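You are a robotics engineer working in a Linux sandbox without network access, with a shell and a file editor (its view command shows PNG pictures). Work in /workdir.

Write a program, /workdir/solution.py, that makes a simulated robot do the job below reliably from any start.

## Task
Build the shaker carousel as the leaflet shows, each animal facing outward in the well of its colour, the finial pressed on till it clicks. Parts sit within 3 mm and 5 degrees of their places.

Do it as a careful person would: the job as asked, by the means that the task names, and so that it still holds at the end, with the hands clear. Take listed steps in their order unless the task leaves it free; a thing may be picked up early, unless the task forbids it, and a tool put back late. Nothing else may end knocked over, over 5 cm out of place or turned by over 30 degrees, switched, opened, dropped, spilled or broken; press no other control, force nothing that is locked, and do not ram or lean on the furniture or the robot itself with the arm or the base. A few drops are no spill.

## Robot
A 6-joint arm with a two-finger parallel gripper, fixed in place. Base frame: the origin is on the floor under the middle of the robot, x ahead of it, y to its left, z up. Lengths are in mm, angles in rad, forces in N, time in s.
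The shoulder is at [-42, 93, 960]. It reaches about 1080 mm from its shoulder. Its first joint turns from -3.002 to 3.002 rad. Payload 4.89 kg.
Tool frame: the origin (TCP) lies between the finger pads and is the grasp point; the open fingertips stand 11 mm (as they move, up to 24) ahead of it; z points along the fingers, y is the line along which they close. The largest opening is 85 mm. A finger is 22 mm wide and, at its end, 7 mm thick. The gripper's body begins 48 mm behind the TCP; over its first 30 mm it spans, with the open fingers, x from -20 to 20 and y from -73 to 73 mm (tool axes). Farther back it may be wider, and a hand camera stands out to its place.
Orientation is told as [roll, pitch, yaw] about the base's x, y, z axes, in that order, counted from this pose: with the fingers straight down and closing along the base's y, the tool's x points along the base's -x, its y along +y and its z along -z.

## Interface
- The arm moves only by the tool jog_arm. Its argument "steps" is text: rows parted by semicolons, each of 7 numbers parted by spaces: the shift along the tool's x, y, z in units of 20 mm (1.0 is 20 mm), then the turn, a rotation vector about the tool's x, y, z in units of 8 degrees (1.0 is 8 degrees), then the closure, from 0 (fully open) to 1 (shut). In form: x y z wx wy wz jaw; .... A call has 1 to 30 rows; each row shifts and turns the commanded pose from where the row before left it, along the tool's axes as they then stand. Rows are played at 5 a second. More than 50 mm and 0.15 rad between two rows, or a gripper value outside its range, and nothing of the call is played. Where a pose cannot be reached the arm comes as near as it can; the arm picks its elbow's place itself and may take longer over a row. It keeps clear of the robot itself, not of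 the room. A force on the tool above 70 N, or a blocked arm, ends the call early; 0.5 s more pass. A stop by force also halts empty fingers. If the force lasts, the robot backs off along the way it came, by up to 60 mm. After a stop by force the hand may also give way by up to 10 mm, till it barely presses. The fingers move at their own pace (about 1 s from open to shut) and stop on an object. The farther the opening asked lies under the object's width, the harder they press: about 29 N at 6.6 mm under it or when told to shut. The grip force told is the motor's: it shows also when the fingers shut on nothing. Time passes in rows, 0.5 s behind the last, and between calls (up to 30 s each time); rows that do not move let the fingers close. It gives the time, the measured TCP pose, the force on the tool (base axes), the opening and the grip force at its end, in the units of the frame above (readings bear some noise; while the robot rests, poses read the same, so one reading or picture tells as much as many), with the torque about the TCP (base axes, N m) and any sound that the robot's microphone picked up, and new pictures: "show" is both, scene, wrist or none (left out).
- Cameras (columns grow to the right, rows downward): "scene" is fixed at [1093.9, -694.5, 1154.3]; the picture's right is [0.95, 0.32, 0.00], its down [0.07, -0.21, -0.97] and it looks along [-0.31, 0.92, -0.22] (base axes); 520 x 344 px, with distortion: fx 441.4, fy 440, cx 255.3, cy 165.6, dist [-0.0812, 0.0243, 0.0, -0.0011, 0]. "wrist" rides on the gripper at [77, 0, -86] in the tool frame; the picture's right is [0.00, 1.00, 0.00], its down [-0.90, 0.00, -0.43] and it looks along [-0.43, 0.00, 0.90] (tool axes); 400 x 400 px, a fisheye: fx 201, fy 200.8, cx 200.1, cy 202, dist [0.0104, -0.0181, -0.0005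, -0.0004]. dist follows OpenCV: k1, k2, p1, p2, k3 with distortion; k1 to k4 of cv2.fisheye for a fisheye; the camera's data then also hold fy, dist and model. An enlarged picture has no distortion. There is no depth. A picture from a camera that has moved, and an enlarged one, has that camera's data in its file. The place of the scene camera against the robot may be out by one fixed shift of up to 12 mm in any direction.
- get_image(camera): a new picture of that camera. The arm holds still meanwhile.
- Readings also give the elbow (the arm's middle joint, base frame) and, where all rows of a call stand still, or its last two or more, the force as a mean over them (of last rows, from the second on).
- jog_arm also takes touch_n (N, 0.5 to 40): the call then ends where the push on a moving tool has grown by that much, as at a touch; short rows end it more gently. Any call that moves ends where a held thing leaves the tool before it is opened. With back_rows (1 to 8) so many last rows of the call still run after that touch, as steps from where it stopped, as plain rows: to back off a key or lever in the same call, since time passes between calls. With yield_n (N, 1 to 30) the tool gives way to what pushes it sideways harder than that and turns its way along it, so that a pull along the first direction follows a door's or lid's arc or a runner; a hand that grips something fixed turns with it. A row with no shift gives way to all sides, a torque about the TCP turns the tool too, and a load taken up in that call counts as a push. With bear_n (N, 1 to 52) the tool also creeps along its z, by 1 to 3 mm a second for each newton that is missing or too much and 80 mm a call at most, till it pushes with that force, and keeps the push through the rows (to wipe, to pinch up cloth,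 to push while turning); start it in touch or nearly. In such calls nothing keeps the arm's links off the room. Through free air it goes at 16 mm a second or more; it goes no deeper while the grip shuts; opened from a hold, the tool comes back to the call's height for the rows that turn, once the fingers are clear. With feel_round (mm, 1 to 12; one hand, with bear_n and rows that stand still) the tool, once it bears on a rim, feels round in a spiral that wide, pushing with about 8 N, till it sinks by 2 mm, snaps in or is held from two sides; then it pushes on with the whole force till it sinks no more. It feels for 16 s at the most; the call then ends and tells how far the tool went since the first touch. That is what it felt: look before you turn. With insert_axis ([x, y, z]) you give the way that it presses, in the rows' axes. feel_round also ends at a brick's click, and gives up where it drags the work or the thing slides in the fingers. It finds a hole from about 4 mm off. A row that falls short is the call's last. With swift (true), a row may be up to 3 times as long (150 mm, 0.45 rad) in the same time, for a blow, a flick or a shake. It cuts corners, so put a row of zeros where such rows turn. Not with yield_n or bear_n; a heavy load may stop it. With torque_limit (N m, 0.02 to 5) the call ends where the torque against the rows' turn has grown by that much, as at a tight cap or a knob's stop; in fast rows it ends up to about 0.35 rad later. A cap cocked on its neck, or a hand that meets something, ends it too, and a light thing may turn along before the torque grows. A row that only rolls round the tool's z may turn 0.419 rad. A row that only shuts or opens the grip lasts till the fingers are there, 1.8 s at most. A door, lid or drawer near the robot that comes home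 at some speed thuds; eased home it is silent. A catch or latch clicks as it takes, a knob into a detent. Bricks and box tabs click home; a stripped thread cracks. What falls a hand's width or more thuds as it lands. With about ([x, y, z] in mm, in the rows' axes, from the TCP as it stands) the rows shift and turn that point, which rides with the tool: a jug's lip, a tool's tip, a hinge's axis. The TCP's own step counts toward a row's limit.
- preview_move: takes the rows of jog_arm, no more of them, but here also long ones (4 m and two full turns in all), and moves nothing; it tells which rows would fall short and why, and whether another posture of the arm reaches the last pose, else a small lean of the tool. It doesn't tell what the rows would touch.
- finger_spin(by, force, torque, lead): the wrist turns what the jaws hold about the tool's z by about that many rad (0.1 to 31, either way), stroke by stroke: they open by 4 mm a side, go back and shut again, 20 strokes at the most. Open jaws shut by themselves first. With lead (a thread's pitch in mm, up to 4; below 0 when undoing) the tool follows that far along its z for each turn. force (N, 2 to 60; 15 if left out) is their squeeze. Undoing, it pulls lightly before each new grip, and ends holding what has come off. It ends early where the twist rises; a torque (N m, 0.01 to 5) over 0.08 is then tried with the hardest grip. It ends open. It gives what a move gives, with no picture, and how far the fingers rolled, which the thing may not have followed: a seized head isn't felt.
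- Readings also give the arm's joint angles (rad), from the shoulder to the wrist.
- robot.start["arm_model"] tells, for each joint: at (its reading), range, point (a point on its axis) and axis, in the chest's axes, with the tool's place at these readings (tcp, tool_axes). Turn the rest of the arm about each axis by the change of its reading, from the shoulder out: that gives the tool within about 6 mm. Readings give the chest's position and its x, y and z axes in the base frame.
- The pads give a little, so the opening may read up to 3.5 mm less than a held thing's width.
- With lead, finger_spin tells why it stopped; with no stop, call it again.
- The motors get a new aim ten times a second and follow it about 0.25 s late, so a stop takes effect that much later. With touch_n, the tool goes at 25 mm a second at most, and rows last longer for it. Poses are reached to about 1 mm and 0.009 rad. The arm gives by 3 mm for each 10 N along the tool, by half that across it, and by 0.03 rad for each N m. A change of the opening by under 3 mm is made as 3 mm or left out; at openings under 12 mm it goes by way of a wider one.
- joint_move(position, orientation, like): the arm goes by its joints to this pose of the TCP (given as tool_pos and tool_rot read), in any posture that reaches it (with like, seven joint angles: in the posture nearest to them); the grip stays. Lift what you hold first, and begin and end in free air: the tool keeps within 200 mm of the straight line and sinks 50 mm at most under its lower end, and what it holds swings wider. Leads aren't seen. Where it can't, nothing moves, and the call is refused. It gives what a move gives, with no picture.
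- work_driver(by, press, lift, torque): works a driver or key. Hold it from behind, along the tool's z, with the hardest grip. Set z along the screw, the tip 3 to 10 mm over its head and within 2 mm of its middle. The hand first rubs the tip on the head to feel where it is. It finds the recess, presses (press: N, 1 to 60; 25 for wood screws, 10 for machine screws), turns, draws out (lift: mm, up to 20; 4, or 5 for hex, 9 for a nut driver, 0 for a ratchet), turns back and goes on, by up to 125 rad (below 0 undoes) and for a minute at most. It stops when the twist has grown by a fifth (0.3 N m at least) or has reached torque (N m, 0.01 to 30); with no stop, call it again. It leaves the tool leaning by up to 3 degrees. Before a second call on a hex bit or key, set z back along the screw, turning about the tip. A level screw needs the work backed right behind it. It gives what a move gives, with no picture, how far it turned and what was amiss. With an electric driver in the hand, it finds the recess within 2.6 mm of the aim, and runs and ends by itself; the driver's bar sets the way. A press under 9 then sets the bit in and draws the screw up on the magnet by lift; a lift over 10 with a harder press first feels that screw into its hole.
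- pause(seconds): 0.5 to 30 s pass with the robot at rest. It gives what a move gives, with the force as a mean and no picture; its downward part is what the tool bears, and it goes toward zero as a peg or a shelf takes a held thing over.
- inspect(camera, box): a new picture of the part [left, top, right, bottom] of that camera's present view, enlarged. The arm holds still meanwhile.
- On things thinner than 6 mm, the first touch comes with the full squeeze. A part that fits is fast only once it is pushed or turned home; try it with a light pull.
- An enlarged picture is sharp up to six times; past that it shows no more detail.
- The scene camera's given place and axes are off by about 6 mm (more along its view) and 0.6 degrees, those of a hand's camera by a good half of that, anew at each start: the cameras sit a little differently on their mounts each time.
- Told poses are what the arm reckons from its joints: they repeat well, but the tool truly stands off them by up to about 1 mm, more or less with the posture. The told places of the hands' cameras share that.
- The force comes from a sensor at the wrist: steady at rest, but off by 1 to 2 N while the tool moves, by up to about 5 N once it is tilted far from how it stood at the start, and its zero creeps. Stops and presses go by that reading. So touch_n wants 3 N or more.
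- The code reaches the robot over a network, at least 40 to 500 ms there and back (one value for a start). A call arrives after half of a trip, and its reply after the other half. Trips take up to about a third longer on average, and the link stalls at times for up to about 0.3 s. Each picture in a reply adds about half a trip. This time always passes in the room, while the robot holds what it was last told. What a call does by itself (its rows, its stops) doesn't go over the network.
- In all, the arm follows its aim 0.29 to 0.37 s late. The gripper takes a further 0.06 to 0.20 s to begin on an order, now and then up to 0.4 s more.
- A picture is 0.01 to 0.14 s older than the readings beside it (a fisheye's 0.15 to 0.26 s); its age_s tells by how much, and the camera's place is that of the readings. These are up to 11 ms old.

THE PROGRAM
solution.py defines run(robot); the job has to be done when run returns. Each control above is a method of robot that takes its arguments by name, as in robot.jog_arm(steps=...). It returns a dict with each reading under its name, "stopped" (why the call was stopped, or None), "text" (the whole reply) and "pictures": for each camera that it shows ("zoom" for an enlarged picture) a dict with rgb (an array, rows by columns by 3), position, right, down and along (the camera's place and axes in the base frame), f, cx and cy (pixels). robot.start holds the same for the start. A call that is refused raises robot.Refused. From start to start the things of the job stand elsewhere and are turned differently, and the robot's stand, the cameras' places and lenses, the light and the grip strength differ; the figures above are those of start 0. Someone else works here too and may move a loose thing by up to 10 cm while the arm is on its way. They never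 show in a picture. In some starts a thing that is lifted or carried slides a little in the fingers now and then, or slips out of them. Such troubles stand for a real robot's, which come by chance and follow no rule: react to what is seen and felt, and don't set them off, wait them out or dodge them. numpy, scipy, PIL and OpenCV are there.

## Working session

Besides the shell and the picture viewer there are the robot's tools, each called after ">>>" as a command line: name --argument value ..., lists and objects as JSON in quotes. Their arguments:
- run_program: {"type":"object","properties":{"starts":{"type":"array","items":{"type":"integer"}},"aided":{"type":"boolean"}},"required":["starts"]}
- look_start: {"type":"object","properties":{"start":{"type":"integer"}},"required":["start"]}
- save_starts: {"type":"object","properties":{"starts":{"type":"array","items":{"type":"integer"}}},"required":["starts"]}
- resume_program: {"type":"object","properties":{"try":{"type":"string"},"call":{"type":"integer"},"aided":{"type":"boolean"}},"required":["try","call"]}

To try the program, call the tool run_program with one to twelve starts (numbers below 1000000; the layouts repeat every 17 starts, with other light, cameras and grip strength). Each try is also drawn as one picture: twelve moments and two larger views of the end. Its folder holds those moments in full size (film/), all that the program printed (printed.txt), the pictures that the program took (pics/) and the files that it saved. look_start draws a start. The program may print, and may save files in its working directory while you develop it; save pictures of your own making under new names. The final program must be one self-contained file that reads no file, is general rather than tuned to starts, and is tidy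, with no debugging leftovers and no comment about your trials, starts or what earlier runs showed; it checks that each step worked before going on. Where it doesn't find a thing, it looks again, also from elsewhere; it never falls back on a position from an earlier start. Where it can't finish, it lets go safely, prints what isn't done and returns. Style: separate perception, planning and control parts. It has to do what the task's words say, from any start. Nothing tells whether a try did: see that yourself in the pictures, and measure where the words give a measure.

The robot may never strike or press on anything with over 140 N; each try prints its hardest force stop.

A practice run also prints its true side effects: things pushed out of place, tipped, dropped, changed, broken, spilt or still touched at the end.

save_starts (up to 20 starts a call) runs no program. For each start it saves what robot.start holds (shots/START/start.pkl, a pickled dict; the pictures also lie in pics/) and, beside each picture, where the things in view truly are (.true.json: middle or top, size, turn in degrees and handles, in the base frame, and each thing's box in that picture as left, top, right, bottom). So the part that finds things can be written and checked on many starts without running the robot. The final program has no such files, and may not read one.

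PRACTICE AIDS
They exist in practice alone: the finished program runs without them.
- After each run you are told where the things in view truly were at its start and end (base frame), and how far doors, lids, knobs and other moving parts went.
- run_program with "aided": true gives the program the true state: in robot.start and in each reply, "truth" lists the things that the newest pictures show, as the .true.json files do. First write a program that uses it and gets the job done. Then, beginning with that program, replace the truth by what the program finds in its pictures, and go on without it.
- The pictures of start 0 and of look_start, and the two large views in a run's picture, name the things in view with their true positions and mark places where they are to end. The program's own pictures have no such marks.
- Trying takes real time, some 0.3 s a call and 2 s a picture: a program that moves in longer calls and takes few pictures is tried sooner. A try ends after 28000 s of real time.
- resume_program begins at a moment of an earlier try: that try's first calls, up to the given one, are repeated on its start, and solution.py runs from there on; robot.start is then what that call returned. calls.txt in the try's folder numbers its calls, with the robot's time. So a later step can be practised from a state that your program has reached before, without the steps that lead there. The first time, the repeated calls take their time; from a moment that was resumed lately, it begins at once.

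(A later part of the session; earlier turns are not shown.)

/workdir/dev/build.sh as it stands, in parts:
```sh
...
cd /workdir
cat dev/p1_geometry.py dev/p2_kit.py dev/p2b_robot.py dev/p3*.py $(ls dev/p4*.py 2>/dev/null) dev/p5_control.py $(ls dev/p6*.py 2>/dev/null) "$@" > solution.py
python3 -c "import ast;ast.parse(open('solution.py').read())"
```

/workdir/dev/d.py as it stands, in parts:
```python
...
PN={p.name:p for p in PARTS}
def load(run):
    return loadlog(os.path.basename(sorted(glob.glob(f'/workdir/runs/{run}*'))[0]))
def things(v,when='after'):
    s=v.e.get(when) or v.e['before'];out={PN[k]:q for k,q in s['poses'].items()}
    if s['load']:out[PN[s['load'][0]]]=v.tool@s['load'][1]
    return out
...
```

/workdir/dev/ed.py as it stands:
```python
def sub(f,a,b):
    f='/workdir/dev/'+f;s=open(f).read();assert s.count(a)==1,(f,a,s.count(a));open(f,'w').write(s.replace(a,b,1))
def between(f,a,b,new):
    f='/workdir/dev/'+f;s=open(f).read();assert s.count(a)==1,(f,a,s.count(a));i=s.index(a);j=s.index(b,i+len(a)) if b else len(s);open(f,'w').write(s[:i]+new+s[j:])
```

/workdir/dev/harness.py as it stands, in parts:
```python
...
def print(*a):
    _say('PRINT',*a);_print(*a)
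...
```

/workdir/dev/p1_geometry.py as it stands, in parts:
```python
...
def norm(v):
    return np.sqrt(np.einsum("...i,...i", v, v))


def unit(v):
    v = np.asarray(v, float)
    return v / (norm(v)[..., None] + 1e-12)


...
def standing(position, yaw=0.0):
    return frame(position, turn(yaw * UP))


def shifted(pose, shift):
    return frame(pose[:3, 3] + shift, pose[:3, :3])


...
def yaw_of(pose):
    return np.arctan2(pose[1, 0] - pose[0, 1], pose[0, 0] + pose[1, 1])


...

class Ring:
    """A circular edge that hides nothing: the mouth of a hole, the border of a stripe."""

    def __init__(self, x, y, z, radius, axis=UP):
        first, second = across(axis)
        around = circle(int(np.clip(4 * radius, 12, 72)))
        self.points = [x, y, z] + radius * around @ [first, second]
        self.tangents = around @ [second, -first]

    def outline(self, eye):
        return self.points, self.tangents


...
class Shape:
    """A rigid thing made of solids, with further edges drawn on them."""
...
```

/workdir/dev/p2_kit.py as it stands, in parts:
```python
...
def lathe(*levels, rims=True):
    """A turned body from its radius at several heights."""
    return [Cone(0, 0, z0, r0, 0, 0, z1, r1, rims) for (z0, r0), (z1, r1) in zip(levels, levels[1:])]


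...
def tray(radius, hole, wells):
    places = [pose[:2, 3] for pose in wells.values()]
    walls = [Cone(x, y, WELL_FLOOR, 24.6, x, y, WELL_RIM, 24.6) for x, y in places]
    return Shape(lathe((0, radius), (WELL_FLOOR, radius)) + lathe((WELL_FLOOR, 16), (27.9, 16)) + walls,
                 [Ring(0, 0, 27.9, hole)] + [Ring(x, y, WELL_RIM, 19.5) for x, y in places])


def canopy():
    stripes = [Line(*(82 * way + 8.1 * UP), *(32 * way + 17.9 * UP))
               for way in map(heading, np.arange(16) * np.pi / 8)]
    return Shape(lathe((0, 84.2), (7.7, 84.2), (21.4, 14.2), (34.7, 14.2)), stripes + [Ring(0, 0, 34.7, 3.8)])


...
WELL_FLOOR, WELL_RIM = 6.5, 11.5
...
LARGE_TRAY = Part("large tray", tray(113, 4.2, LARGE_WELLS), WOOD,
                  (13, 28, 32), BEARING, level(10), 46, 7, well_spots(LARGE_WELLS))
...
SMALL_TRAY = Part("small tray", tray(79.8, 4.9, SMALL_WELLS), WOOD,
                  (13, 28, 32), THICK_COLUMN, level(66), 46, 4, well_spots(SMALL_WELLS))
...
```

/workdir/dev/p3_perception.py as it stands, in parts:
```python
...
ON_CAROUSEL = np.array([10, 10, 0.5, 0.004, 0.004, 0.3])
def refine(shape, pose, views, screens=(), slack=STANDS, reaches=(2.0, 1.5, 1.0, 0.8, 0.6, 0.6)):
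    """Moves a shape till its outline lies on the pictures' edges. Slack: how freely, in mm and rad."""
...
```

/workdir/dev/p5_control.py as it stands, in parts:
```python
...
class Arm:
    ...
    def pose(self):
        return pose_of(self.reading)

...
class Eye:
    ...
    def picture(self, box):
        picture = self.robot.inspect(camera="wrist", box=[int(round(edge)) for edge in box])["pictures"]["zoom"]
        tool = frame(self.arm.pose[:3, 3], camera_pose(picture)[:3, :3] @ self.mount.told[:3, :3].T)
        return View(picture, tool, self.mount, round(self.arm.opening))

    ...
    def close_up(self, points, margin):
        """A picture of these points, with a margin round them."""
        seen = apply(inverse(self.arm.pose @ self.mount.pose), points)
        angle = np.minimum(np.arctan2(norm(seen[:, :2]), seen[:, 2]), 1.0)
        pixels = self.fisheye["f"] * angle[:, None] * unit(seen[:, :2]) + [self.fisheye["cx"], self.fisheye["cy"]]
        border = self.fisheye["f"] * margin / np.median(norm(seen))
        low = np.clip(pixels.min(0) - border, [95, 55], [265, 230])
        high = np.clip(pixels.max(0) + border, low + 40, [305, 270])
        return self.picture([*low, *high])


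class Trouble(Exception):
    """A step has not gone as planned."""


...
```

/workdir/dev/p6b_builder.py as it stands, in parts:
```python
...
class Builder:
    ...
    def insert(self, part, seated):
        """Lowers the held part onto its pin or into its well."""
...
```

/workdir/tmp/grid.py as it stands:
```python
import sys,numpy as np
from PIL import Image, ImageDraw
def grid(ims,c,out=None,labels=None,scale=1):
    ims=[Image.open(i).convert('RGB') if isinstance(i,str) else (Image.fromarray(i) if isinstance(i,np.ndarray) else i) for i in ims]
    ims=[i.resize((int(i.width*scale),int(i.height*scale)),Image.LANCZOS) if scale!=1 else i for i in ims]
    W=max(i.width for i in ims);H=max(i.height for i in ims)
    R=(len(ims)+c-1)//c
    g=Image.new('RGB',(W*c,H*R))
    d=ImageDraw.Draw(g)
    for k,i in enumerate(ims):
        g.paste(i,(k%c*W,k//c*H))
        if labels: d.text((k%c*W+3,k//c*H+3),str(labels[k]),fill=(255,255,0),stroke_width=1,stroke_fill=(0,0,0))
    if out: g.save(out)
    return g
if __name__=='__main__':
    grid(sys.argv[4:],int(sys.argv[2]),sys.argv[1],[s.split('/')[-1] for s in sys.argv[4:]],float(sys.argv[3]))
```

>>> run_program --starts '[0,3,10]' --aided true

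```text
start 0: the program ran to its end; ended at 227 s after 121 calls; force stops 0; side effects: none; picture: runs/012_start0/film.png
truly, at the start (base frame, mm): carousel foot middle [564.0, 636.0, 778.0], turned 134.0 degrees; brass bearing middle [353.0, 660.0, 745.0], turned -72.0 degrees; large tray middle [435.0, 831.0, 754.0], turned -45.0 degrees; hen shaker middle [651.0, 393.0, 771.0], turned -58.0 degrees; pig shaker middle [783.0, 450.0, 761.0], turned 55.0 degrees; fox shaker middle [769.0, 320.0, 778.0], turned 100.0 degrees; rabbit shaker middle [835.0, 206.0, 776.0], turned -57.0 degrees; bear shaker middle [650.0, 300.0, 775.0], turned 111.0 degrees; owl shaker middle [821.0, 366.0, 774.0], turned 113.0 degrees; cat shaker middle [485.0, 450.0, 778.0], turned -21.0 degrees; thick column middle [161.0, 805.0, 796.0], turned -113.0 degrees; small tray middle [842.0, 612.0, 754.0], turned -40.0 degrees; hen shaker middle [878.0, 411.0, 771.0], turned 88.0 degrees; owl shaker middle [746.0, 185.0, 774.0], turned 101.0 degrees; dog shaker middle [718.0, 280.0, 778.0], turned -52.0 degrees; bear shaker middle [823.0, 117.0, 775.0], turned 165.0 degrees
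truly, at the end (base frame, mm): carousel foot middle [564.0, 636.0, 778.0], turned 134.0 degrees; large tray middle [564.0, 637.0, 784.0], turned -69.0 degrees; hen shaker middle [485.0, 606.0, 807.0], turned -69.0 degrees; pig shaker middle [783.0, 450.0, 761.0], turned 55.0 degrees; fox shaker middle [769.0, 320.0, 778.0], turned 100.0 degrees; rabbit shaker middle [869.0, 251.0, 776.0], turned -56.0 degrees; bear shaker middle [650.0, 300.0, 775.0], turned 111.0 degrees; owl shaker middle [821.0, 366.0, 774.0], turned 113.0 degrees; cat shaker middle [485.0, 450.0, 778.0], turned -21.0 degrees; thick column middle [161.0, 805.0, 796.0], turned -113.0 degrees; small tray middle [842.0, 612.0, 754.0], turned -40.0 degrees; hen shaker middle [878.0, 411.0, 771.0], turned 88.0 degrees; owl shaker middle [746.0, 185.0, 774.0], turned 101.0 degrees; dog shaker middle [718.0, 280.0, 778.0], turned -52.0 degrees; bear shaker middle [823.0, 117.0, 775.0], turned 165.0 degrees; thin column middle [293.0, 720.0, 794.0], turned -52.0 degrees
bearing check 0.65 [ 0.6  0.9 -1.4] [  0.7 -24. ]
large tray check 0.65 [-0.1 -0.6  1. ] [   0.5 -135.8]
white hen check 0.46 [-0.5  0.1  0.4] [ 0.2 -0.3]
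Traceback (most recent call last):
  File "solution.py", line 1682, in run
    try:b.build()
        ~~~~~~~^^
  File "solution.py", line 1602, in build
    self.add(part)
    ~~~~~~~~^^^^^^
  File "solution.py", line 1665, in _add2
    return _add(s,part)
  File "solution.py", line 1592, in add
    self.pick(part, transfer)
    ~~~~~~~~~^^^^^^^^^^^^^^^^
  File "solution.py", line 1523, in pick
    self.scout.confirm(part)
    ~~~~~~~~~~~~~~~~~~^^^^^^
  File "solution.py", line 1477, in confirm
    raise Trouble(f"the {part.name} is no longer where it was")
<run_path>.Trouble: the blue rabbit is no longer where it was

start 3: the program ran to its end; ended at 817 s after 348 calls; force stops 0; side effects: merry roof is still touched; picture: runs/012_start3/film.png
truly, at the start (base frame, mm): carousel foot middle [364.0, 619.0, 778.0], turned -52.0 degrees; brass bearing middle [443.0, 814.0, 745.0], turned 57.0 degrees; large tray middle [249.0, 862.0, 754.0], turned -51.0 degrees; hen shaker middle [439.0, 381.0, 771.0], turned 111.0 degrees; pig shaker middle [787.0, 403.0, 761.0], turned -153.0 degrees; fox shaker middle [644.0, 259.0, 778.0], turned 116.0 degrees; rabbit shaker middle [261.0, 510.0, 776.0], turned -24.0 degrees; bear shaker middle [371.0, 418.0, 775.0], turned -156.0 degrees; owl shaker middle [468.0, 494.0, 774.0], turned 34.0 degrees; cat shaker middle [589.0, 461.0, 778.0], turned -81.0 degrees; thick column middle [-21.0, 903.0, 796.0], turned -42.0 degrees; small tray middle [653.0, 586.0, 754.0], turned -50.0 degrees; hen shaker middle [627.0, 159.0, 771.0], turned -124.0 degrees; owl shaker middle [517.0, 411.0, 774.0], turned 18.0 degrees; dog shaker middle [769.0, 310.0, 778.0], turned -10.0 degrees; bear shaker middle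 [565.0, 207.0, 775.0], turned -39.0 degrees
truly, at the end (base frame, mm): carousel foot middle [363.0, 619.0, 778.0], turned -52.0 degrees; large tray middle [364.0, 619.0, 784.0], turned -67.0 degrees; hen shaker middle [286.0, 586.0, 807.0], turned -67.0 degrees; pig shaker middle [342.0, 537.0, 797.0], turned -16.0 degrees; fox shaker middle [414.0, 549.0, 814.0], turned 35.0 degrees; rabbit shaker middle [449.0, 614.0, 812.0], turned 86.0 degrees; bear shaker middle [421.0, 682.0, 811.0], turned 140.0 degrees; owl shaker middle [350.0, 703.0, 810.0], turned -170.0 degrees; cat shaker middle [290.0, 659.0, 814.0], turned -118.0 degrees; thick column middle [363.0, 619.0, 854.0], turned -87.0 degrees; small tray middle [363.0, 619.0, 878.0], turned -68.0 degrees; hen shaker middle [313.0, 599.0, 901.0], turned -68.0 degrees; owl shaker middle [383.0, 570.0, 904.0], turned 22.0 degrees; dog shaker middle [411.0, 638.0, 908.0], turned 115.0 degrees; bear shaker middle [342.0, 668.0, 905.0], turned -157.0 degrees; thin column middle [363.0, 619.0, 946.0], turned -33.0 degrees
bearing check 0.63 [ 0.9  1.5 -1.6] [ 1.4 -0.4]
large tray check 0.64 [-1.  -0.9  1.9] [   1.9 -156.9]
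white hen check 0.46 [-1.1  0.3  0.3] [0.1 0.2]
blue rabbit check 0.48 [ 2.7 -0.1  1.6] [0.3 0.3]
green owl check 0.51 [-0.1 -1.1 -1.6] [0.1 0.1]
pink pig check 0.48 [-0.2  1.1  0.5] [1.6 0.1]
brown bear check 0.47 [ 0.3 -1.4 -0.2] [0.  1.6]
black cat check 0.42 [-1.3 -0.4 -0.4] [0.1 1.9]
orange fox check 0.47 [-0.1  1.1 -1.5] [ 1.6 -0.6]
thick column check 0.59 [0.6 0.2 0.7] [  0.3 112.8]
small tray check 0.61 [-0.8 -0.1 -1.2] [0.3 0.3]
yellow hen check 0.37 [ 1.3 -0.8 -1.1] [ 0.1 -0.4]
red dog check 0.45 [-0.4 -0.6 -0.7] [1.2 2.7]
purple owl check 0.55 [ 0.1  0.1 -0.8] [0.1 0. ]
teal bear check 0.52 [0.5 0.1 0.2] [0.1 0.2]
thin column check 0.58 [0.5 0.1 2.3] [  0.4 134.9]
Traceback (most recent call last):
  File "solution.py", line 1682, in run
    try:b.build()
        ~~~~~~~^^
  File "solution.py", line 1602, in build
    self.add(part)
    ~~~~~~~~^^^^^^
  File "solution.py", line 1665, in _add2
    return _add(s,part)
  File "solution.py", line 1593, in add
    self.insert(part, self.line_up(part, twist))
                      ~~~~~~~~~~~~^^^^^^^^^^^^^
  File "solution.py", line 1545, in line_up
    raise Trouble(f"the {guide.name} is no longer where it was")
<run_path>.Trouble: the thin column is no longer where it was

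start 10: the program ran to its end; ended at 206 s after 83 calls; force stops 0; side effects: merry bearing is still touched; picture: runs/012_start10/film.png
truly, at the start (base frame, mm): carousel foot middle [551.0, 538.0, 778.0], turned 138.0 degrees; brass bearing middle [198.0, 857.0, 745.0], turned 85.0 degrees; large tray middle [461.0, 782.0, 754.0], turned -42.0 degrees; hen shaker middle [847.0, 193.0, 771.0], turned 135.0 degrees; pig shaker middle [828.0, 270.0, 761.0], turned -47.0 degrees; fox shaker middle [796.0, 162.0, 778.0], turned 136.0 degrees; rabbit shaker middle [825.0, 378.0, 776.0], turned 165.0 degrees; bear shaker middle [759.0, 258.0, 775.0], turned 135.0 degrees; owl shaker middle [640.0, 307.0, 774.0], turned -133.0 degrees; cat shaker middle [806.0, 657.0, 778.0], turned -5.0 degrees; thick column middle [250.0, 770.0, 796.0], turned 91.0 degrees; small tray middle [883.0, 532.0, 754.0], turned -37.0 degrees; hen shaker middle [694.0, 386.0, 771.0], turned -63.0 degrees; owl shaker middle [735.0, 709.0, 774.0], turned -47.0 degrees; dog shaker middle [727.0, 191.0, 778.0], turned 135.0 degrees; bear shaker middle [723.0, 597.0, 775.0], turned 146.0 degrees
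truly, at the end (base frame, mm): carousel foot middle [590.0, 462.0, 778.0], turned 139.0 degrees; brass bearing middle [552.0, 538.0, 840.0], turned 41.0 degrees; large tray middle [461.0, 782.0, 754.0], turned -42.0 degrees; hen shaker middle [847.0, 193.0, 771.0], turned 135.0 degrees; pig shaker middle [828.0, 270.0, 761.0], turned -47.0 degrees; fox shaker middle [796.0, 162.0, 778.0], turned 136.0 degrees; rabbit shaker middle [825.0, 378.0, 776.0], turned 165.0 degrees; bear shaker middle [759.0, 258.0, 775.0], turned 135.0 degrees; owl shaker middle [640.0, 307.0, 774.0], turned -133.0 degrees; cat shaker middle [806.0, 657.0, 778.0], turned -5.0 degrees; thick column middle [250.0, 770.0, 796.0], turned 91.0 degrees; small tray middle [883.0, 532.0, 754.0], turned -37.0 degrees; hen shaker middle [694.0, 386.0, 771.0], turned -63.0 degrees; owl shaker middle [735.0, 709.0, 774.0], turned -47.0 degrees; dog shaker middle [727.0, 191.0, 778.0], turned 135.0 degrees; bear shaker middle [723.0, 597.0, 775.0], turned 146.0 degrees
Traceback (most recent call last):
  File "solution.py", line 1682, in run
    try:b.build()
        ~~~~~~~^^
  File "solution.py", line 1602, in build
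    self.add(part)
    ~~~~~~~~^^^^^^
  File "solution.py", line 1665, in _add2
    return _add(s,part)
  File "solution.py", line 1593, in add
    self.insert(part, self.line_up(part, twist))
                      ~~~~~~~~~~~~^^^^^^^^^^^^^
  File "solution.py", line 1552, in line_up
    raise Trouble(f"the {guide.name} is no longer where it was")
<run_path>.Trouble: the foot is no longer where it was
```

```bash
cd /workdir; dev/lg 012_start3 "add thick" 100 170 | grep -v "touch_n=[56].*w [0-9.]* $" | grep -v PRINT; grep -c "] picture" runs/012_start3/log.txt
```

```text
[223 p72] === add thick column
[223 p72] transfer thick column ('lean 10 dir 90 open 46', [-0.0, -1.2, 71.3], [362.0, 619.0, 798.0])
[226 p73] confirm thick column sup 0.61 at [-21.7 902.7 739.5] d [-0.2 -0.1 0.1] rot [0. 0. 0.]
[230 p74] measure_load sup 0.62 at [-19.8 902.4 769.5] d [ 2.1 -0.2 0.3] rot [ 0.1 -0.2 -0. ]
[232 p75] measure_load sup 0.60 at [364.2 619.4 834.3] d [-0.1 0.1 0.1] rot [0.1 0.3 0. ]
[232 p75] measure_built large tray sup 0.58 at [362.9 618.9 769.7] d [ 0.5 -0.1 0. ] rot [ 0. -0.1 -0.1]
[234 p75] jog_arm 9 touch_n=4 [364.2, 618.2, 886.6] F [-0.1, 0.8, 0.8] w 29.2 stopped in row 9: TOUCH (line)
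[235 p75] jog_arm 11 bear_n=8 feel_round=4 [362.5, 618.0, 870.1] F [0.5, 0.2, 1.8] w 29.2 went: [-1.6, -0.3, -16.5] | stopped in row 11: it sank and bears again, or is he
[236 p75] jog_arm 2 touch_n=4 [362.5, 618.0, 870.1] F [0.6, 0.3, 1.8] w 29.2 stopped in row 2: TOUCH (line)
[239 p76] measure_built large tray sup 0.57 at [363.1 619. 769.7] d [ 0.2 0.1 -0. ] rot [ 0. -0.1 0. ]
[239 p76] check thick column sup 0.59 at [362.7 618.5 798.4] d [-1. -0.3 0.1] rot [-0. 0.3 0.2]
[239 p76] === add small tray
[239 p76] transfer small tray ('lean 0 dir -188 open 48', [0.0, 0.0, 36.6], [363.0, 618.0, 864.0])
[242 p77] confirm small tray sup 0.62 at [652.1 586.6 739.7] d [ 0.2 -0.1 0.2] rot [-0. -0. -3.6]
[246 p78] measure_load sup 0.58 at [651.7 586.4 769.6] d [-0.3 -0.2 -0. ] rot [0.1 0.3 0. ]
[248 p79] measure_built thick column sup 0.56 at [362.9 618.4 798.8] d [ 0.2 -0.1 0.4] rot [-0.1 -0.2 -2. ]
[250 p80] measure_load sup 0.59 at [362.9 618.9 928.5] d [-0. -0. -0.] rot [ 0. -0. -0.]
[252 p80] jog_arm 9 touch_n=4 [363.5, 619.5, 942.8] F [1.0, 0.8, 0.3] w 31.4 
[253 p80] jog_arm 14 touch_n=4 [363.6, 619.7, 902.9] F [0.9, 0.5, -0.3] w 31.4 
[254 p80] jog_arm 7 touch_n=4 [363.4, 619.2, 900.2] F [1.2, 0.7, 1.3] w 31.4 stopped in row 7: TOUCH (line)
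[257 p81] measure_built thick column sup 0.51 at [362.2 618.8 798.7] d [-0.7 0.3 -0.1] rot [0. 0. 0.3]
[257 p81] check small tray sup 0.61 at [362.8 619. 863.5] d [ 0. 0. -0.3] rot [-0. -0.2 0.1]
[257 p81] === add yellow hen
[257 p81] transfer yellow hen ('lean 0 dir -180 open 50', [0.0, 0.0, 35.4], [314.0, 598.0, 870.0])
[260 p82] confirm yellow hen sup 0.53 at [626.9 159.4 739.6] d [0.1 0. 0.1] rot [-0. -0. -0.2]
[264 p83] measure_load sup 0.48 at [626.6 159.6 770.4] d [0.1 0. 1.3] rot [-0.1 0.9 -0.2]
[267 p84] measure_load sup 0.44 at [313.8 598.9 893.3] d [ 0. -0.2 -0.2] rot [ 0.3 -0.4 0.5]
[267 p84] measure_built small tray sup 0.50 at [362.7 619. 864. ] d [-0.2 0. 0.5] rot [-0. -0.1 0. ]
[269 p84] jog_arm 7 touch_n=4 [313.9, 599.1, 910.0] F [1.1, 0.8, 1.3] w 33.3 
[270 p84] jog_arm 1 touch_n=4 [313.9, 599.1, 910.0] F [0.9, 0.8, 1.3] w 33.3 
[271 p84] jog_arm 7 touch_n=4 [313.8, 599.2, 905.7] F [0.8, 1.4, 1.5] w 33.3 stopped in row 7: TOUCH (line)
[274 p85] measure_built small tray sup 0.52 at [360.8 618.3 863.9] d [-1.9 -0.7 -0. ] rot [-0. 0. -0.2]
[274 p85] check yellow hen sup 0.37 at [310.4 597.7 869.4] d [-3.4 -1.2 -0.3] rot [-0.2 0.1 -0.6]
[274 p85] === add red dog
[274 p85] transfer red dog ('lean 0 dir -180 open 53', [0.0, 0.0, 37.1], [410.0, 639.0, 870.0])
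[277 p86] confirm red dog sup 0.46 at [768.9 310.9 739.2] d [ 0.1 -0.2 -0.2] rot [-0. 0. -0.9]
[281 p87] measure_load sup 0.41 at [768.2 311.1 770.5] d [-0.9 0. 1.3] rot [-0.1 0.8 -0.3]
[283 p88] measure_load sup 0.40 at [409.7 639.8 893.9] d [0.9 0.1 1.3] rot [-0.1 0.2 0.4]
[283 p88] measure_built small tray sup 0.49 at [361.1 618. 863.9] d [ 0.3 -0.3 -0. ] rot [-0. -0. 0.]
[285 p88] jog_arm 7 touch_n=4 [408.7, 638.9, 909.3] F [0.9, 0.6, 0.7] w 34.0 stopped in row 7: TOUCH (line)
[286 p88] jog_arm 11 bear_n=8 feel_round=4 [409.2, 637.1, 905.2] F [11.5, 0.5, 9.9] w 34.0 went: [0.5, -1.9, -3.6]
[287 p88] jog_arm 2 touch_n=4 [409.6, 637.5, 905.1] F [2.8, 1.1, 2.0] w 34.0 stopped in row 2: TOUCH (line)
[290 p89] measure_built small tray sup 0.60 at [362. 618.5 864. ] d [0.9 0.6 0.1] rot [ 0.1 0. -0.7]
[290 p89] check red dog sup 0.45 at [411. 638. 869.6] d [-0.3 -0.1 -1. ] rot [ 0.1 -0.5 0. ]
[290 p89] === add purple owl
[290 p89] transfer purple owl ('lean 0 dir -180 open 52', [0.0, 0.0, 39.2], [382.0, 569.0, 871.0])
[293 p90] confirm purple owl sup 0.52 at [516.4 411. 739.4] d [ 0.1 0.1 -0. ] rot [-0. -0. 0.5]
[297 p91] measure_load sup 0.58 at [516.5 411.1 769.8] d [-0. 0.1 0.3] rot [-0.1 0.3 0.1]
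[299 p92] measure_load sup 0.59 at [382.3 569.6 893.3] d [ 0. -0.1 0.1] rot [-0. 0. 0.]
[299 p92] measure_built small tray sup 0.52 at [362.1 618.3 864. ] d [ 0. -0.2 0. ] rot [0.1 0.1 0. ]
[301 p92] jog_arm 7 touch_n=4 [382.1, 570.3, 911.0] F [0.8, 0.6, 0.8] w 34.8 
[302 p92] jog_arm 1 touch_n=4 [382.1, 570.3, 911.0] F [1.0, 0.5, 0.7] w 34.8 
[303 p92] jog_arm 7 touch_n=4 [382.3, 570.0, 907.6] F [1.4, 0.5, 2.3] w 34.8 stopped in row 7: TOUCH (line)
[306 p93] measure_built small tray sup 0.56 at [362. 618.8 864. ] d [-0.1 0.5 -0.1] rot [-0.2 0. -0. ]
[306 p93] check purple owl sup 0.55 at [382.3 569.6 869.6] d [0.1 0.2 0.2] rot [ 0.6 -0.2 0.1]
[306 p93] === add teal bear
[306 p93] transfer teal bear ('lean 0 dir -180 open 50', [0.0, 0.0, 41.3], [342.0, 668.0, 871.0])
[309 p94] confirm teal bear sup 0.53 at [564.2 207.1 739.7] d [ 0.2 0. -0. ] rot [-0. 0. -0.2]
[313 p95] measure_load sup 0.51 at [563.5 207.2 769. ] d [-0.4 0.4 0.1] rot [-0.2 0.4 -0. ]
[316 p96] measure_load sup 0.49 at [341.8 668. 893.4] d [-0.2 0.2 -0.1] rot [ 0.1 -0.3 0.1]
[316 p96] measure_built small tray sup 0.60 at [362. 619.2 864.1] d [0.1 0.4 0.2] rot [-0. -0. 0.1]
[318 p96] jog_arm 7 touch_n=4 [342.1, 667.7, 913.1] F [1.3, 1.0, 0.3] w 32.6 
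[319 p96] jog_arm 1 touch_n=4 [342.1, 667.7, 913.2] F [1.1, 0.9, 0.3] w 32.6 
[320 p96] jog_arm 7 touch_n=4 [341.9, 667.8, 909.9] F [0.7, 0.4, 1.8] w 32.6 stopped in row 7: TOUCH (line)
[323 p97] measure_built small tray sup 0.59 at [361.7 619. 864.1] d [-0.3 -0.1 -0.1] rot [ 0.1 -0. -0. ]
[323 p97] check teal bear sup 0.52 at [341.2 668.5 870.8] d [-0.3 0.3 0.9] rot [-0. 0.3 -0. ]
[323 p97] === add thin column
[323 p97] transfer thin column ('lean 0 dir 82 open 41', [0.0, 0.0, 67.1], [362.0, 619.0, 892.0])
[326 p98] confirm thin column sup 0.58 at [ 66.6 807.7 739.6] d [ 0.2 -0.7 0.1] rot [0. 0. 0.1]
[330 p99] measure_load sup 0.54 at [ 66.4 807.5 770.4] d [-0.2 0.3 0.7] rot [ 0.2 0.1 -0. ]
[332 p100] measure_load sup 0.57 at [361.9 619. 928.8] d [ 0.1 -0.3 0.2] rot [-0. -0.2 0. ]
[332 p100] measure_built small tray sup 0.58 at [362.1 618.6 863.7] d [ 0.4 -0.4 -0.4] rot [-0. 0. 0.1]
[334 p100] jog_arm 9 touch_n=4 [362.5, 619.4, 973.5] F [1.5, 0.5, 0.9] w 24.8 
[335 p100] jog_arm 4 touch_n=4 [362.8, 619.3, 962.3] F [1.0, 1.0, 0.9] w 24.8 
[336 p100] jog_arm 7 touch_n=4 [362.8, 619.4, 960.3] F [0.5, 0.4, 1.3] w 24.8 stopped in row 6: TOUCH (line)
[339 p101] measure_built small tray sup 0.56 at [362.1 618.6 863.6] d [ 0. 0. -0.1] rot [ 0. 0. -0.]
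[339 p101] check thin column sup 0.58 at [361.7 618.3 893.9] d [-0.4 -0.1 1.4] rot [ 0.6 -0.1 -0.2]
[339 p101] === add canopy
[339 p101] transfer canopy ('lean 20 dir 0 open 44', [-2.3, 0.0, 49.2], [362.0, 618.0, 958.0])
105
```

```bash
cd /workdir; dev/lg 012_start3 "add canopy" 100 170 | grep -v PRINT | head -12;  dev/sh 012_start3 102,103,104,85,88,79,78,80 1.1
```

```text
[339 p101] === add canopy
[339 p101] transfer canopy ('lean 20 dir 0 open 44', [-2.3, 0.0, 49.2], [362.0, 618.0, 958.0])
[342 p102] confirm canopy sup 0.59 at [896.1 509.4 739.6] d [0. 0. 0.1] rot [-0. -0. -0.]
[343 p102] jog_arm 8 touch_n=6 [893.2, 509.0, 785.7] F [-0.2, 0.3, 1.9] w 44.4 
[346 p103] measure_load sup 0.53 at [895.7 509.9 769.2] d [-0.2 0.5 -0.1] rot [0. 0.1 0.2]
[348 p104] measure_built thin column sup 0.00 at [361.7 618.3 893.9] d [0. 0. 0.] rot [0. 0. 0.]
[348 p104] TROUBLE the thin column is no longer where it was
 File "solution.py", line 1682, in run
 try:b.build()
 ~~~~~~~^^
 File "solution.py", line 1602, in build
 self.add(part)
```

View /workdir/tmp/a.png

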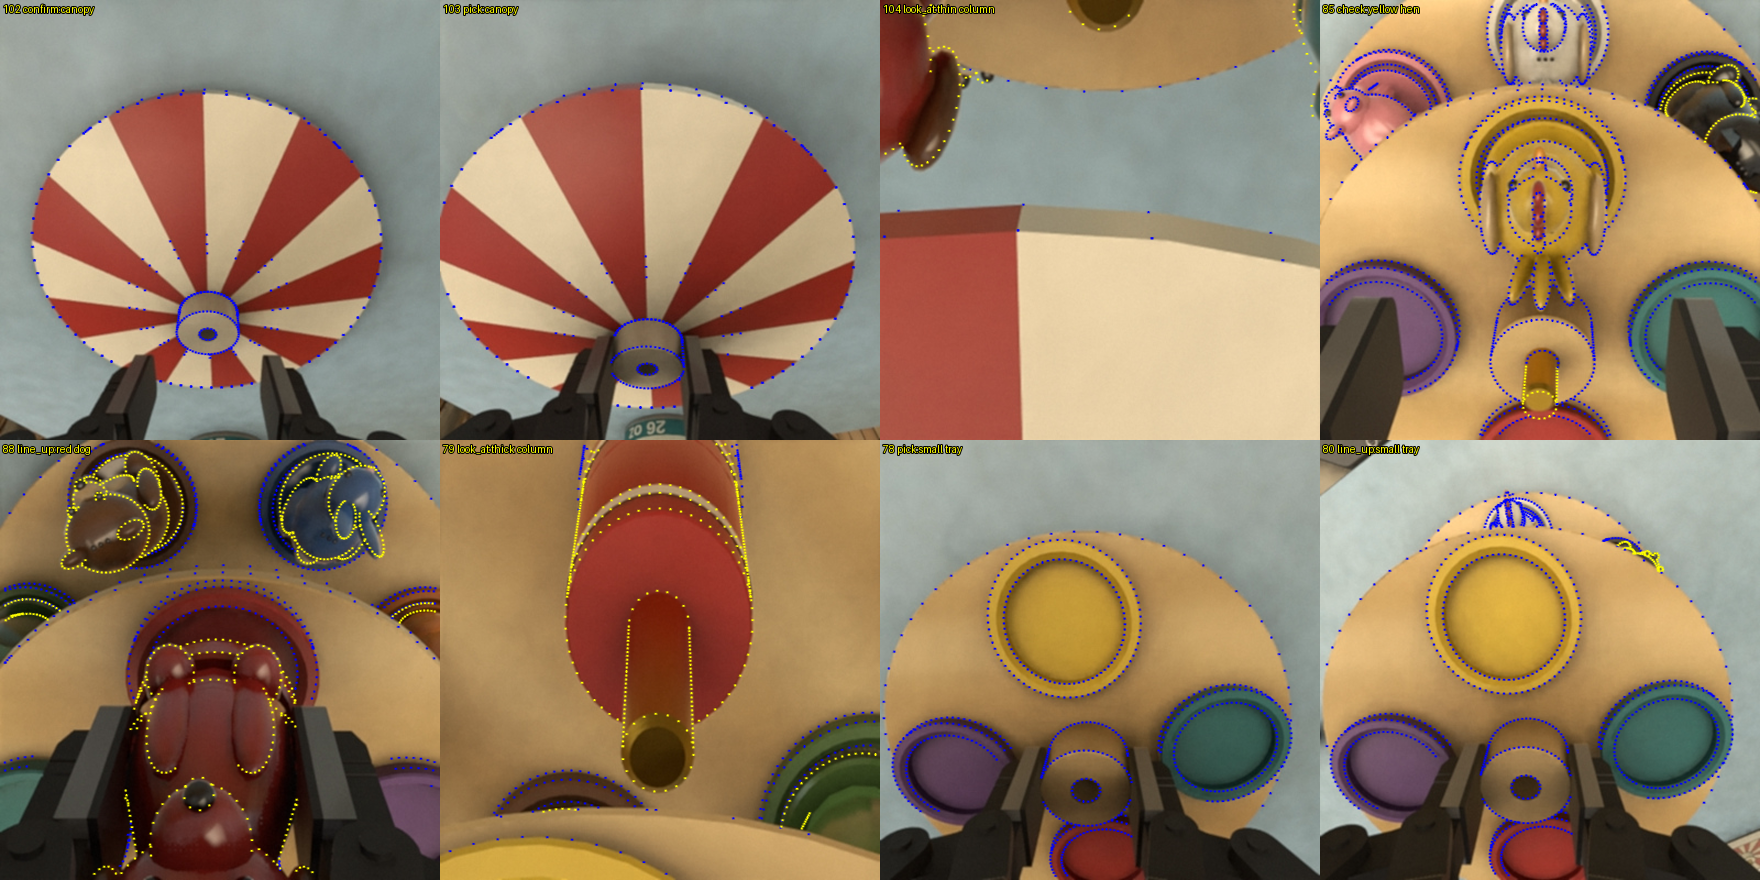

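```bash
cd /workdir/dev; python3 - <<'E'
from ed import *
sub('p1_geometry.py','class Ring:','''class Cup(Cone):
    """An upright ring wall round a floor."""

    def __init__(self, x, y, floor, rim, inner, outer):
        super().__init__(x, y, floor, outer, x, y, rim, outer)
        self.inner = inner
        self.rims += [Ring(x, y, floor, inner), Ring(x, y, rim, inner)]

    def hides(self, points, eye):
        start, way = points - self.start, eye - points
        leaving = start + way * np.maximum((self.length - start[:, 2:]) / way[:, 2:], 0)
        through_mouth = np.maximum(norm(start[:, :2]), norm(leaving[:, :2])) < self.inner + 0.1
        return super().hides(points, eye) & ~through_mouth


class Ring:''')
between('p2_kit.py','    places = [pose[:2, 3]','def canopy','''    walls = [Cup(*pose[:2, 3], WELL_FLOOR, WELL_RIM, 19.5, 24.6) for pose in wells.values()]
    return Shape(lathe((0, radius), (WELL_FLOOR, radius)) + lathe((WELL_FLOOR, 16), (27.9, 16)) + walls,
                 [Ring(0, 0, 27.9, hole)])


''')
between('p5_control.py','        low = np.clip(pixels','class Trouble','''        low, high = np.clip([pixels.min(0) - border, pixels.max(0) + border], [30, 5], [370, 275])
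        middle, half = (low + high) / 2, np.clip((high - low) / 2, 20, 105)
        return self.picture([*np.maximum(middle - half, 0), *(middle + half)])


''')
E
cat > /workdir/tmp/e1.py <<'E'
import sys;sys.path.insert(0,'/workdir/dev')
from d import *
for run,ax in (('011',(564,636.2)),('012_start3',(362.6,618.8))):
    D=load(run)
    for i,v in enumerate(D['views']):
        k,n=v.tag.split(':')
        if k in('line_up','check') and PN[n].carrier in(LARGE_TRAY,SMALL_TRAY):
            T=things(v,'after');p=PN[n].carrier;pose=T[p].copy();pose[:2,3]=ax
            scr=[(a.shape,b) for a,b in T.items() if a is not p and not(k=='check' and a.name==n and 0)]
            near=refine(p.shape,pose,[v],scr,ON_CAROUSEL,(1,1,.8,.6,.6))
            way=unit((v.eye-pose[:3,3])*[1,1,0]);alts=[refine(p.shape,shifted(pose,way*s),[v],scr,ON_CAROUSEL,(1,1,.8,.6,.6)) for s in(-3,-2,2,3)]
            loose=refine(p.shape,pose,[v],scr,ON_CAROUSEL,(4,3,2,1.5,1,.8,.6,.6))
            f=lambda x:f"{x.support:.2f}({(x.pose[:3,3]-pose[:3,3])@way:+.1f},{x.pose[2,3]-pose[2,3]:+.1f})"
            print(i,v.tag[:18].ljust(18),f(near),f(loose),'|',*map(f,alts))
E
python3 /workdir/tmp/e1.py
```

```text
44 line_up:white hen  0.53(+0.2,+0.1) 0.53(+0.2,+0.1) | 0.26(-3.2,+0.2) 0.42(-1.1,-0.4) 0.39(+1.8,-0.1) 0.39(+1.9,-0.1)
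45 check:white hen    0.57(-0.1,+0.1) 0.57(-0.1,+0.1) | 0.30(-3.6,-0.0) 0.56(-0.2,+0.0) 0.41(+1.8,-0.2) 0.41(+1.8,-0.2)
48 line_up:blue rabbi 0.54(+0.2,+0.2) 0.54(+0.2,+0.2) | 0.23(-3.5,-0.1) 0.54(+0.2,+0.3) 0.46(+1.5,-0.2) 0.39(+2.8,-0.1)
49 check:blue rabbit  0.60(-0.1,+0.2) 0.60(-0.2,+0.1) | 0.44(-1.8,-0.4) 0.60(-0.1,+0.1) 0.50(+2.0,-0.2) 0.50(+2.0,-0.2)
52 line_up:green owl  0.54(+0.0,-0.3) 0.54(+0.0,-0.3) | 0.39(-2.7,-0.3) 0.50(-0.7,-0.6) 0.48(+1.2,-0.3) 0.46(+1.7,-0.2)
53 check:green owl    0.62(+0.2,+0.0) 0.62(+0.2,+0.0) | 0.44(-1.6,-0.0) 0.51(-0.9,-0.1) 0.52(+1.5,-0.5) 0.40(+2.5,-0.4)
56 line_up:pink pig   0.50(+0.3,+0.1) 0.50(+0.3,+0.1) | 0.30(-2.8,-0.2) 0.32(-1.4,+0.1) 0.40(+1.6,-0.3) 0.39(+2.0,-0.1)
57 check:pink pig     0.52(+0.4,+0.1) 0.52(+0.4,+0.0) | 0.29(-3.0,+0.0) 0.29(-2.9,-0.1) 0.45(+1.5,-0.4) 0.45(+1.4,-0.5)
60 line_up:brown bear 0.57(-0.1,+0.7) 0.54(-0.3,-0.5) | 0.51(-1.8,+0.1) 0.51(-1.8,+0.1) 0.46(+1.4,-0.3) 0.41(+2.9,-0.2)
61 check:brown bear   0.58(+0.1,+0.3) 0.57(+0.1,+0.3) | 0.48(-1.9,+0.2) 0.49(-1.6,+0.1) 0.57(+0.2,+0.1) 0.41(+2.9,-0.0)
64 line_up:black cat  0.59(-0.1,-0.1) 0.59(-0.1,-0.1) | 0.34(-3.2,-0.4) 0.45(-0.9,+0.5) 0.53(+1.2,-0.2) 0.51(+1.5,-0.2)
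65 check:black cat    0.62(-0.2,+0.3) 0.62(-0.2,+0.3) | 0.37(-2.1,+0.6) 0.62(-0.2,+0.2) 0.53(+0.6,-0.6) 0.42(+2.2,-0.3)
68 line_up:orange fox 0.51(+0.1,+0.1) 0.51(+0.1,+0.1) | 0.35(-3.0,+0.4) 0.33(-2.7,+0.2) 0.50(+1.8,+0.1) 0.40(+2.8,-0.1)
69 check:orange fox   0.57(+0.1,-0.0) 0.57(+0.1,-0.0) | 0.34(-3.2,-0.0) 0.34(-1.7,+0.4) 0.50(+1.1,-0.3) 0.46(+1.8,-0.3)
72 line_up:thick colu 0.62(-0.2,+0.1) 0.62(-0.2,+0.1) | 0.44(-3.1,+0.1) 0.62(-0.2,+0.1) 0.52(+1.7,-0.1) 0.51(+1.7,-0.1)
73 check:thick column 0.59(+0.0,-0.1) 0.59(+0.0,-0.1) | 0.42(-2.7,-0.2) 0.42(-2.5,-0.2) 0.49(+2.1,-0.0) 0.49(+2.1,-0.0)
47 line_up:white hen  0.49(-0.1,+0.1) 0.49(-0.1,+0.1) | 0.20(-3.7,+0.4) 0.36(-1.9,-0.6) 0.35(+1.4,+0.1) 0.25(+3.5,-0.3)
48 check:white hen    0.56(-0.3,-0.1) 0.56(-0.3,-0.1) | 0.29(-3.9,-0.1) 0.56(-0.3,-0.0) 0.43(+1.5,-0.1) 0.41(+1.8,-0.2)
51 line_up:blue rabbi 0.52(+1.0,-0.0) 0.52(+1.0,-0.0) | 0.30(-3.4,+0.2) 0.25(-2.2,+0.4) 0.52(+1.1,+0.0) 0.43(+2.5,-0.5)
52 check:blue rabbit  0.63(+0.4,+0.0) 0.63(+0.4,+0.0) | 0.31(-3.0,+0.2) 0.63(+0.4,+0.0) 0.61(+1.1,-0.1) 0.51(+2.6,-0.1)
55 line_up:green owl  0.50(+0.5,+0.0) 0.50(+0.5,+0.0) | 0.24(-2.6,+0.4) 0.33(-0.5,+0.1) 0.44(+2.0,-0.3) 0.44(+2.1,-0.4)
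56 check:green owl    0.59(+0.5,+0.0) 0.59(+0.5,+0.0) | 0.30(-2.8,+0.0) 0.37(-1.3,+0.2) 0.49(+2.2,-0.2) 0.49(+2.2,-0.2)
59 line_up:pink pig   0.48(+0.0,-0.0) 0.48(+0.0,-0.0) | 0.28(-3.3,+0.0) 0.35(-1.2,-0.1) 0.40(+1.2,-0.3) 0.33(+2.5,-0.1)
60 check:pink pig     0.52(-0.2,-0.0) 0.52(-0.2,-0.0) | 0.31(-3.7,+0.2) 0.52(-0.2,-0.0) 0.45(+0.8,-0.4) 0.34(+2.7,-0.0)
63 line_up:brown bear 0.58(+0.3,-0.1) 0.58(+0.3,-0.1) | 0.36(-2.5,-0.1) 0.43(-1.5,-0.1) 0.58(+0.3,-0.0) 0.47(+1.5,-0.4)
64 check:brown bear   0.64(+0.2,-0.2) 0.64(+0.2,-0.2) | 0.45(-1.8,-0.1) 0.44(-1.6,+0.0) 0.53(+1.2,-0.1) 0.52(+1.5,+0.0)
67 line_up:black cat  0.55(+0.1,+0.1) 0.55(+0.1,+0.1) | 0.30(-3.3,-0.4) 0.55(+0.0,+0.2) 0.52(+2.1,+0.3) 0.51(+2.0,+0.0)
68 check:black cat    0.59(-0.4,+0.1) 0.59(-0.4,+0.0) | 0.37(-3.2,-0.0) 0.59(-0.4,+0.0) 0.49(+0.8,-0.4) 0.41(+2.4,+0.0)
71 line_up:orange fox 0.58(-0.1,-0.0) 0.51(-1.4,-0.3) | 0.44(-1.7,-0.2) 0.49(-1.7,-0.5) 0.58(-0.0,-0.1) 0.37(+2.5,+0.1)
72 check:orange fox   0.59(-0.3,-0.0) 0.59(-0.3,+0.0) | 0.46(-2.3,+0.1) 0.59(-0.4,+0.0) 0.50(+0.2,-0.2) 0.42(+3.6,+0.1)
75 line_up:thick colu 0.56(-0.2,+0.0) 0.56(-0.2,+0.0) | 0.43(-3.3,+0.3) 0.56(-0.2,+0.0) 0.52(+1.5,+0.1) 0.50(+1.7,+0.0)
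76 check:thick column 0.55(-0.4,+0.0) 0.55(-0.4,+0.0) | 0.43(-3.6,+0.0) 0.55(-0.4,+0.0) 0.52(+1.3,+0.0) 0.52(+1.4,+0.1)
84 line_up:yellow hen 0.49(-0.1,+0.1) 0.49(-0.1,+0.1) | 0.20(-3.5,+0.0) 0.33(-1.5,+0.2) 0.35(+1.6,-0.1) 0.23(+2.8,-0.1)
85 check:yellow hen   0.41(+0.8,+0.3) 0.51(+1.9,+0.0) | 0.26(-3.1,+0.0) 0.33(-1.1,-0.2) 0.51(+1.9,+0.0) 0.50(+2.1,+0.1)
88 line_up:red dog    0.41(-0.7,+0.1) 0.48(-1.8,-0.1) | 0.49(-2.5,+0.5) 0.48(-1.7,-0.0) 0.26(+1.9,+0.1) 0.20(+3.5,-0.0)
89 check:red dog      0.59(-0.6,+0.1) 0.60(-0.6,+0.1) | 0.35(-2.7,+0.0) 0.59(-0.6,+0.1) 0.47(+1.1,-0.3) 0.43(+2.1,-0.0)
92 line_up:purple owl 0.49(+0.3,+0.0) 0.39(+1.9,+0.1) | 0.26(-2.9,+0.2) 0.27(-2.1,-0.0) 0.39(+2.2,+0.4) 0.39(+2.2,+0.3)
93 check:purple owl   0.54(-0.3,-0.0) 0.54(-0.3,-0.0) | 0.32(-3.7,+0.0) 0.54(-0.3,-0.0) 0.43(+1.4,+0.1) 0.37(+2.2,-0.1)
96 line_up:teal bear  0.58(+0.6,+0.1) 0.58(+0.6,+0.1) | 0.30(-2.8,-0.0) 0.30(-2.8,-0.0) 0.44(+2.1,-0.2) 0.44(+2.1,-0.2)
97 check:teal bear    0.58(+0.5,-0.1) 0.58(+0.5,-0.1) | 0.34(-3.0,+0.3) 0.34(-3.0,+0.1) 0.48(+2.0,+0.3) 0.48(+2.1,+0.1)
100 line_up:thin colum 0.56(+0.4,-0.2) 0.56(+0.4,-0.1) | 0.41(-3.1,-0.1) 0.40(-2.9,+0.1) 0.48(+2.3,-0.1) 0.48(+2.3,-0.0)
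101 check:thin column  0.54(+0.4,-0.0) 0.54(+0.4,-0.0) | 0.38(-3.0,+0.1) 0.40(-1.0,-0.0) 0.45(+2.1,-0.2) 0.45(+2.1,-0.2)
```

```bash
cd /workdir; cat > /workdir/tmp/e1.py <<'E'
import sys;sys.path.insert(0,'/workdir/dev')
from d import *
for run,ax in (('012_start3',(362.6,618.8)),):
    D=load(run)
    for i,v in enumerate(D['views']):
        k,n=v.tag.split(':')
        if k in('line_up','check') and PN[n].carrier in(LARGE_TRAY,SMALL_TRAY) and (i>66):
            T=things(v,'after');p=PN[n].carrier;pose=standing([*ax,769.6 if p is LARGE_TRAY else 863.6],yaw_of(T[p]))
            scr=[(a.shape,b) for a,b in T.items() if a is not p]
            way=unit((v.eye-pose[:3,3])*[1,1,0]);out=[]
            for sl in (ON_CAROUSEL,[10,10,1,.03,.03,.3]):
              for r in ((1,1,.8,.6,.6),(4,3,2,1.5,1,.8,.6,.6),(2.5,2,1.5,1.5,1,1,.8,.6,.6)):
                x=refine(p.shape,pose,[v],scr,np.array(sl),r);w=(x.pose@PN[n].seat-pose@PN[n].seat)[:3,3]
                out.append(f"{x.support:.2f}({w@way:+.1f},{w[2]:+.1f},{np.degrees(x.pose[:3,2]@way):+.1f}d)")
            print(i,v.tag[:14].ljust(14),*out)
E
python3 /workdir/tmp/e1.py
```

```text
67 line_up:black  0.55(+0.1,+0.2,+0.0d) 0.55(+0.1,+0.2,+0.0d) 0.55(+0.1,+0.2,+0.0d) 0.55(+0.1,+0.1,+0.2d) 0.61(-0.1,-0.6,+0.1d) 0.61(-0.1,-0.6,+0.1d)
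68 check:black ca 0.59(-0.4,+0.2,+0.0d) 0.59(-0.4,+0.2,+0.0d) 0.59(-0.4,+0.2,+0.0d) 0.59(-0.4,+0.2,+0.1d) 0.59(-0.4,+0.2,+0.1d) 0.59(-0.4,+0.2,+0.1d)
71 line_up:orange 0.58(-0.1,+0.1,-0.0d) 0.52(-0.9,-0.5,+0.1d) 0.52(-0.8,-0.4,+0.0d) 0.58(-0.1,+0.1,+0.0d) 0.47(-2.6,+4.7,-0.5d) 0.52(-0.8,-2.0,+1.9d)
72 check:orange f 0.59(-0.3,-0.0,+0.0d) 0.59(-0.3,-0.0,-0.0d) 0.59(-0.3,-0.0,-0.0d) 0.60(-0.3,+0.3,-0.9d) 0.59(-0.3,+0.3,-0.8d) 0.59(-0.3,+0.3,-0.8d)
75 line_up:thick  0.56(-0.2,+0.1,-0.0d) 0.56(-0.3,+0.1,-0.0d) 0.56(-0.3,+0.1,-0.0d) 0.56(-0.3,+0.2,-0.1d) 0.56(-0.3,+0.2,-0.1d) 0.56(-0.3,+0.2,-0.1d)
76 check:thick co 0.55(-0.5,+0.1,-0.1d) 0.55(-0.5,+0.1,-0.1d) 0.55(-0.5,+0.1,-0.1d) 0.55(-0.6,+0.3,-0.4d) 0.56(-0.6,+0.4,-0.5d) 0.55(-0.5,+0.3,-0.4d)
84 line_up:yellow 0.49(-0.2,+0.4,-0.1d) 0.49(-0.2,+0.4,-0.1d) 0.49(-0.2,+0.4,-0.1d) 0.49(-0.1,+0.7,-0.2d) 0.49(-0.1,+0.7,-0.2d) 0.49(-0.1,+0.7,-0.3d)
85 check:yellow h 0.51(+1.8,+0.2,+0.0d) 0.52(+1.9,+0.2,+0.0d) 0.52(+1.8,+0.2,+0.0d) 0.55(+1.5,-2.2,+3.6d) 0.55(+1.5,-2.2,+3.6d) 0.55(+1.5,-2.2,+3.6d)
88 line_up:red do 0.41(-0.6,+0.1,-0.1d) 0.48(-1.7,-0.2,+0.0d) 0.48(-1.7,-0.0,+0.0d) 0.44(-0.2,+1.2,-1.9d) 0.49(-1.4,+0.9,+0.1d) 0.49(-1.5,+0.7,+0.1d)
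89 check:red dog  0.59(-0.6,+0.3,+0.0d) 0.59(-0.6,+0.3,+0.0d) 0.59(-0.6,+0.3,+0.1d) 0.59(-0.5,+0.4,+0.1d) 0.59(-0.5,+0.4,+0.1d) 0.59(-0.5,+0.4,+0.1d)
92 line_up:purple 0.50(+0.2,+0.4,-0.1d) 0.39(+1.7,+0.2,-0.0d) 0.50(+0.2,+0.4,-0.1d) 0.49(+0.2,+0.6,-0.2d) 0.51(-0.0,-1.9,+4.2d) 0.50(-0.1,-2.2,+4.3d)
93 check:purple o 0.54(-0.3,+0.1,+0.2d) 0.54(-0.3,+0.1,+0.2d) 0.54(-0.3,+0.1,+0.2d) 0.54(-0.3,-0.1,+0.4d) 0.54(-0.3,-0.1,+0.4d) 0.54(-0.3,-0.1,+0.4d)
96 line_up:teal b 0.58(+0.5,+0.5,-0.0d) 0.58(+0.5,+0.5,-0.0d) 0.58(+0.5,+0.5,-0.0d) 0.59(+0.5,+0.2,+0.8d) 0.59(+0.5,+0.2,+0.8d) 0.59(+0.5,+0.2,+0.8d)
97 check:teal bea 0.58(+0.4,+0.2,+0.1d) 0.58(+0.4,+0.2,+0.1d) 0.58(+0.4,+0.2,+0.1d) 0.58(+0.4,+0.1,+0.2d) 0.58(+0.4,+0.1,+0.2d) 0.58(+0.4,+0.1,+0.2d)
100 line_up:thin c 0.56(+0.4,-0.1,+0.0d) 0.56(+0.4,-0.1,+0.0d) 0.56(+0.4,-0.1,+0.0d) 0.57(+0.4,-0.2,+0.2d) 0.57(+0.4,-0.2,+0.2d) 0.57(+0.4,-0.2,+0.2d)
101 check:thin col 0.54(+0.4,-0.0,+0.0d) 0.54(+0.4,-0.0,-0.0d) 0.54(+0.4,-0.0,-0.0d) 0.54(+0.4,-0.1,-0.0d) 0.54(+0.4,-0.0,-0.1d) 0.54(+0.4,-0.0,-0.1d)
```

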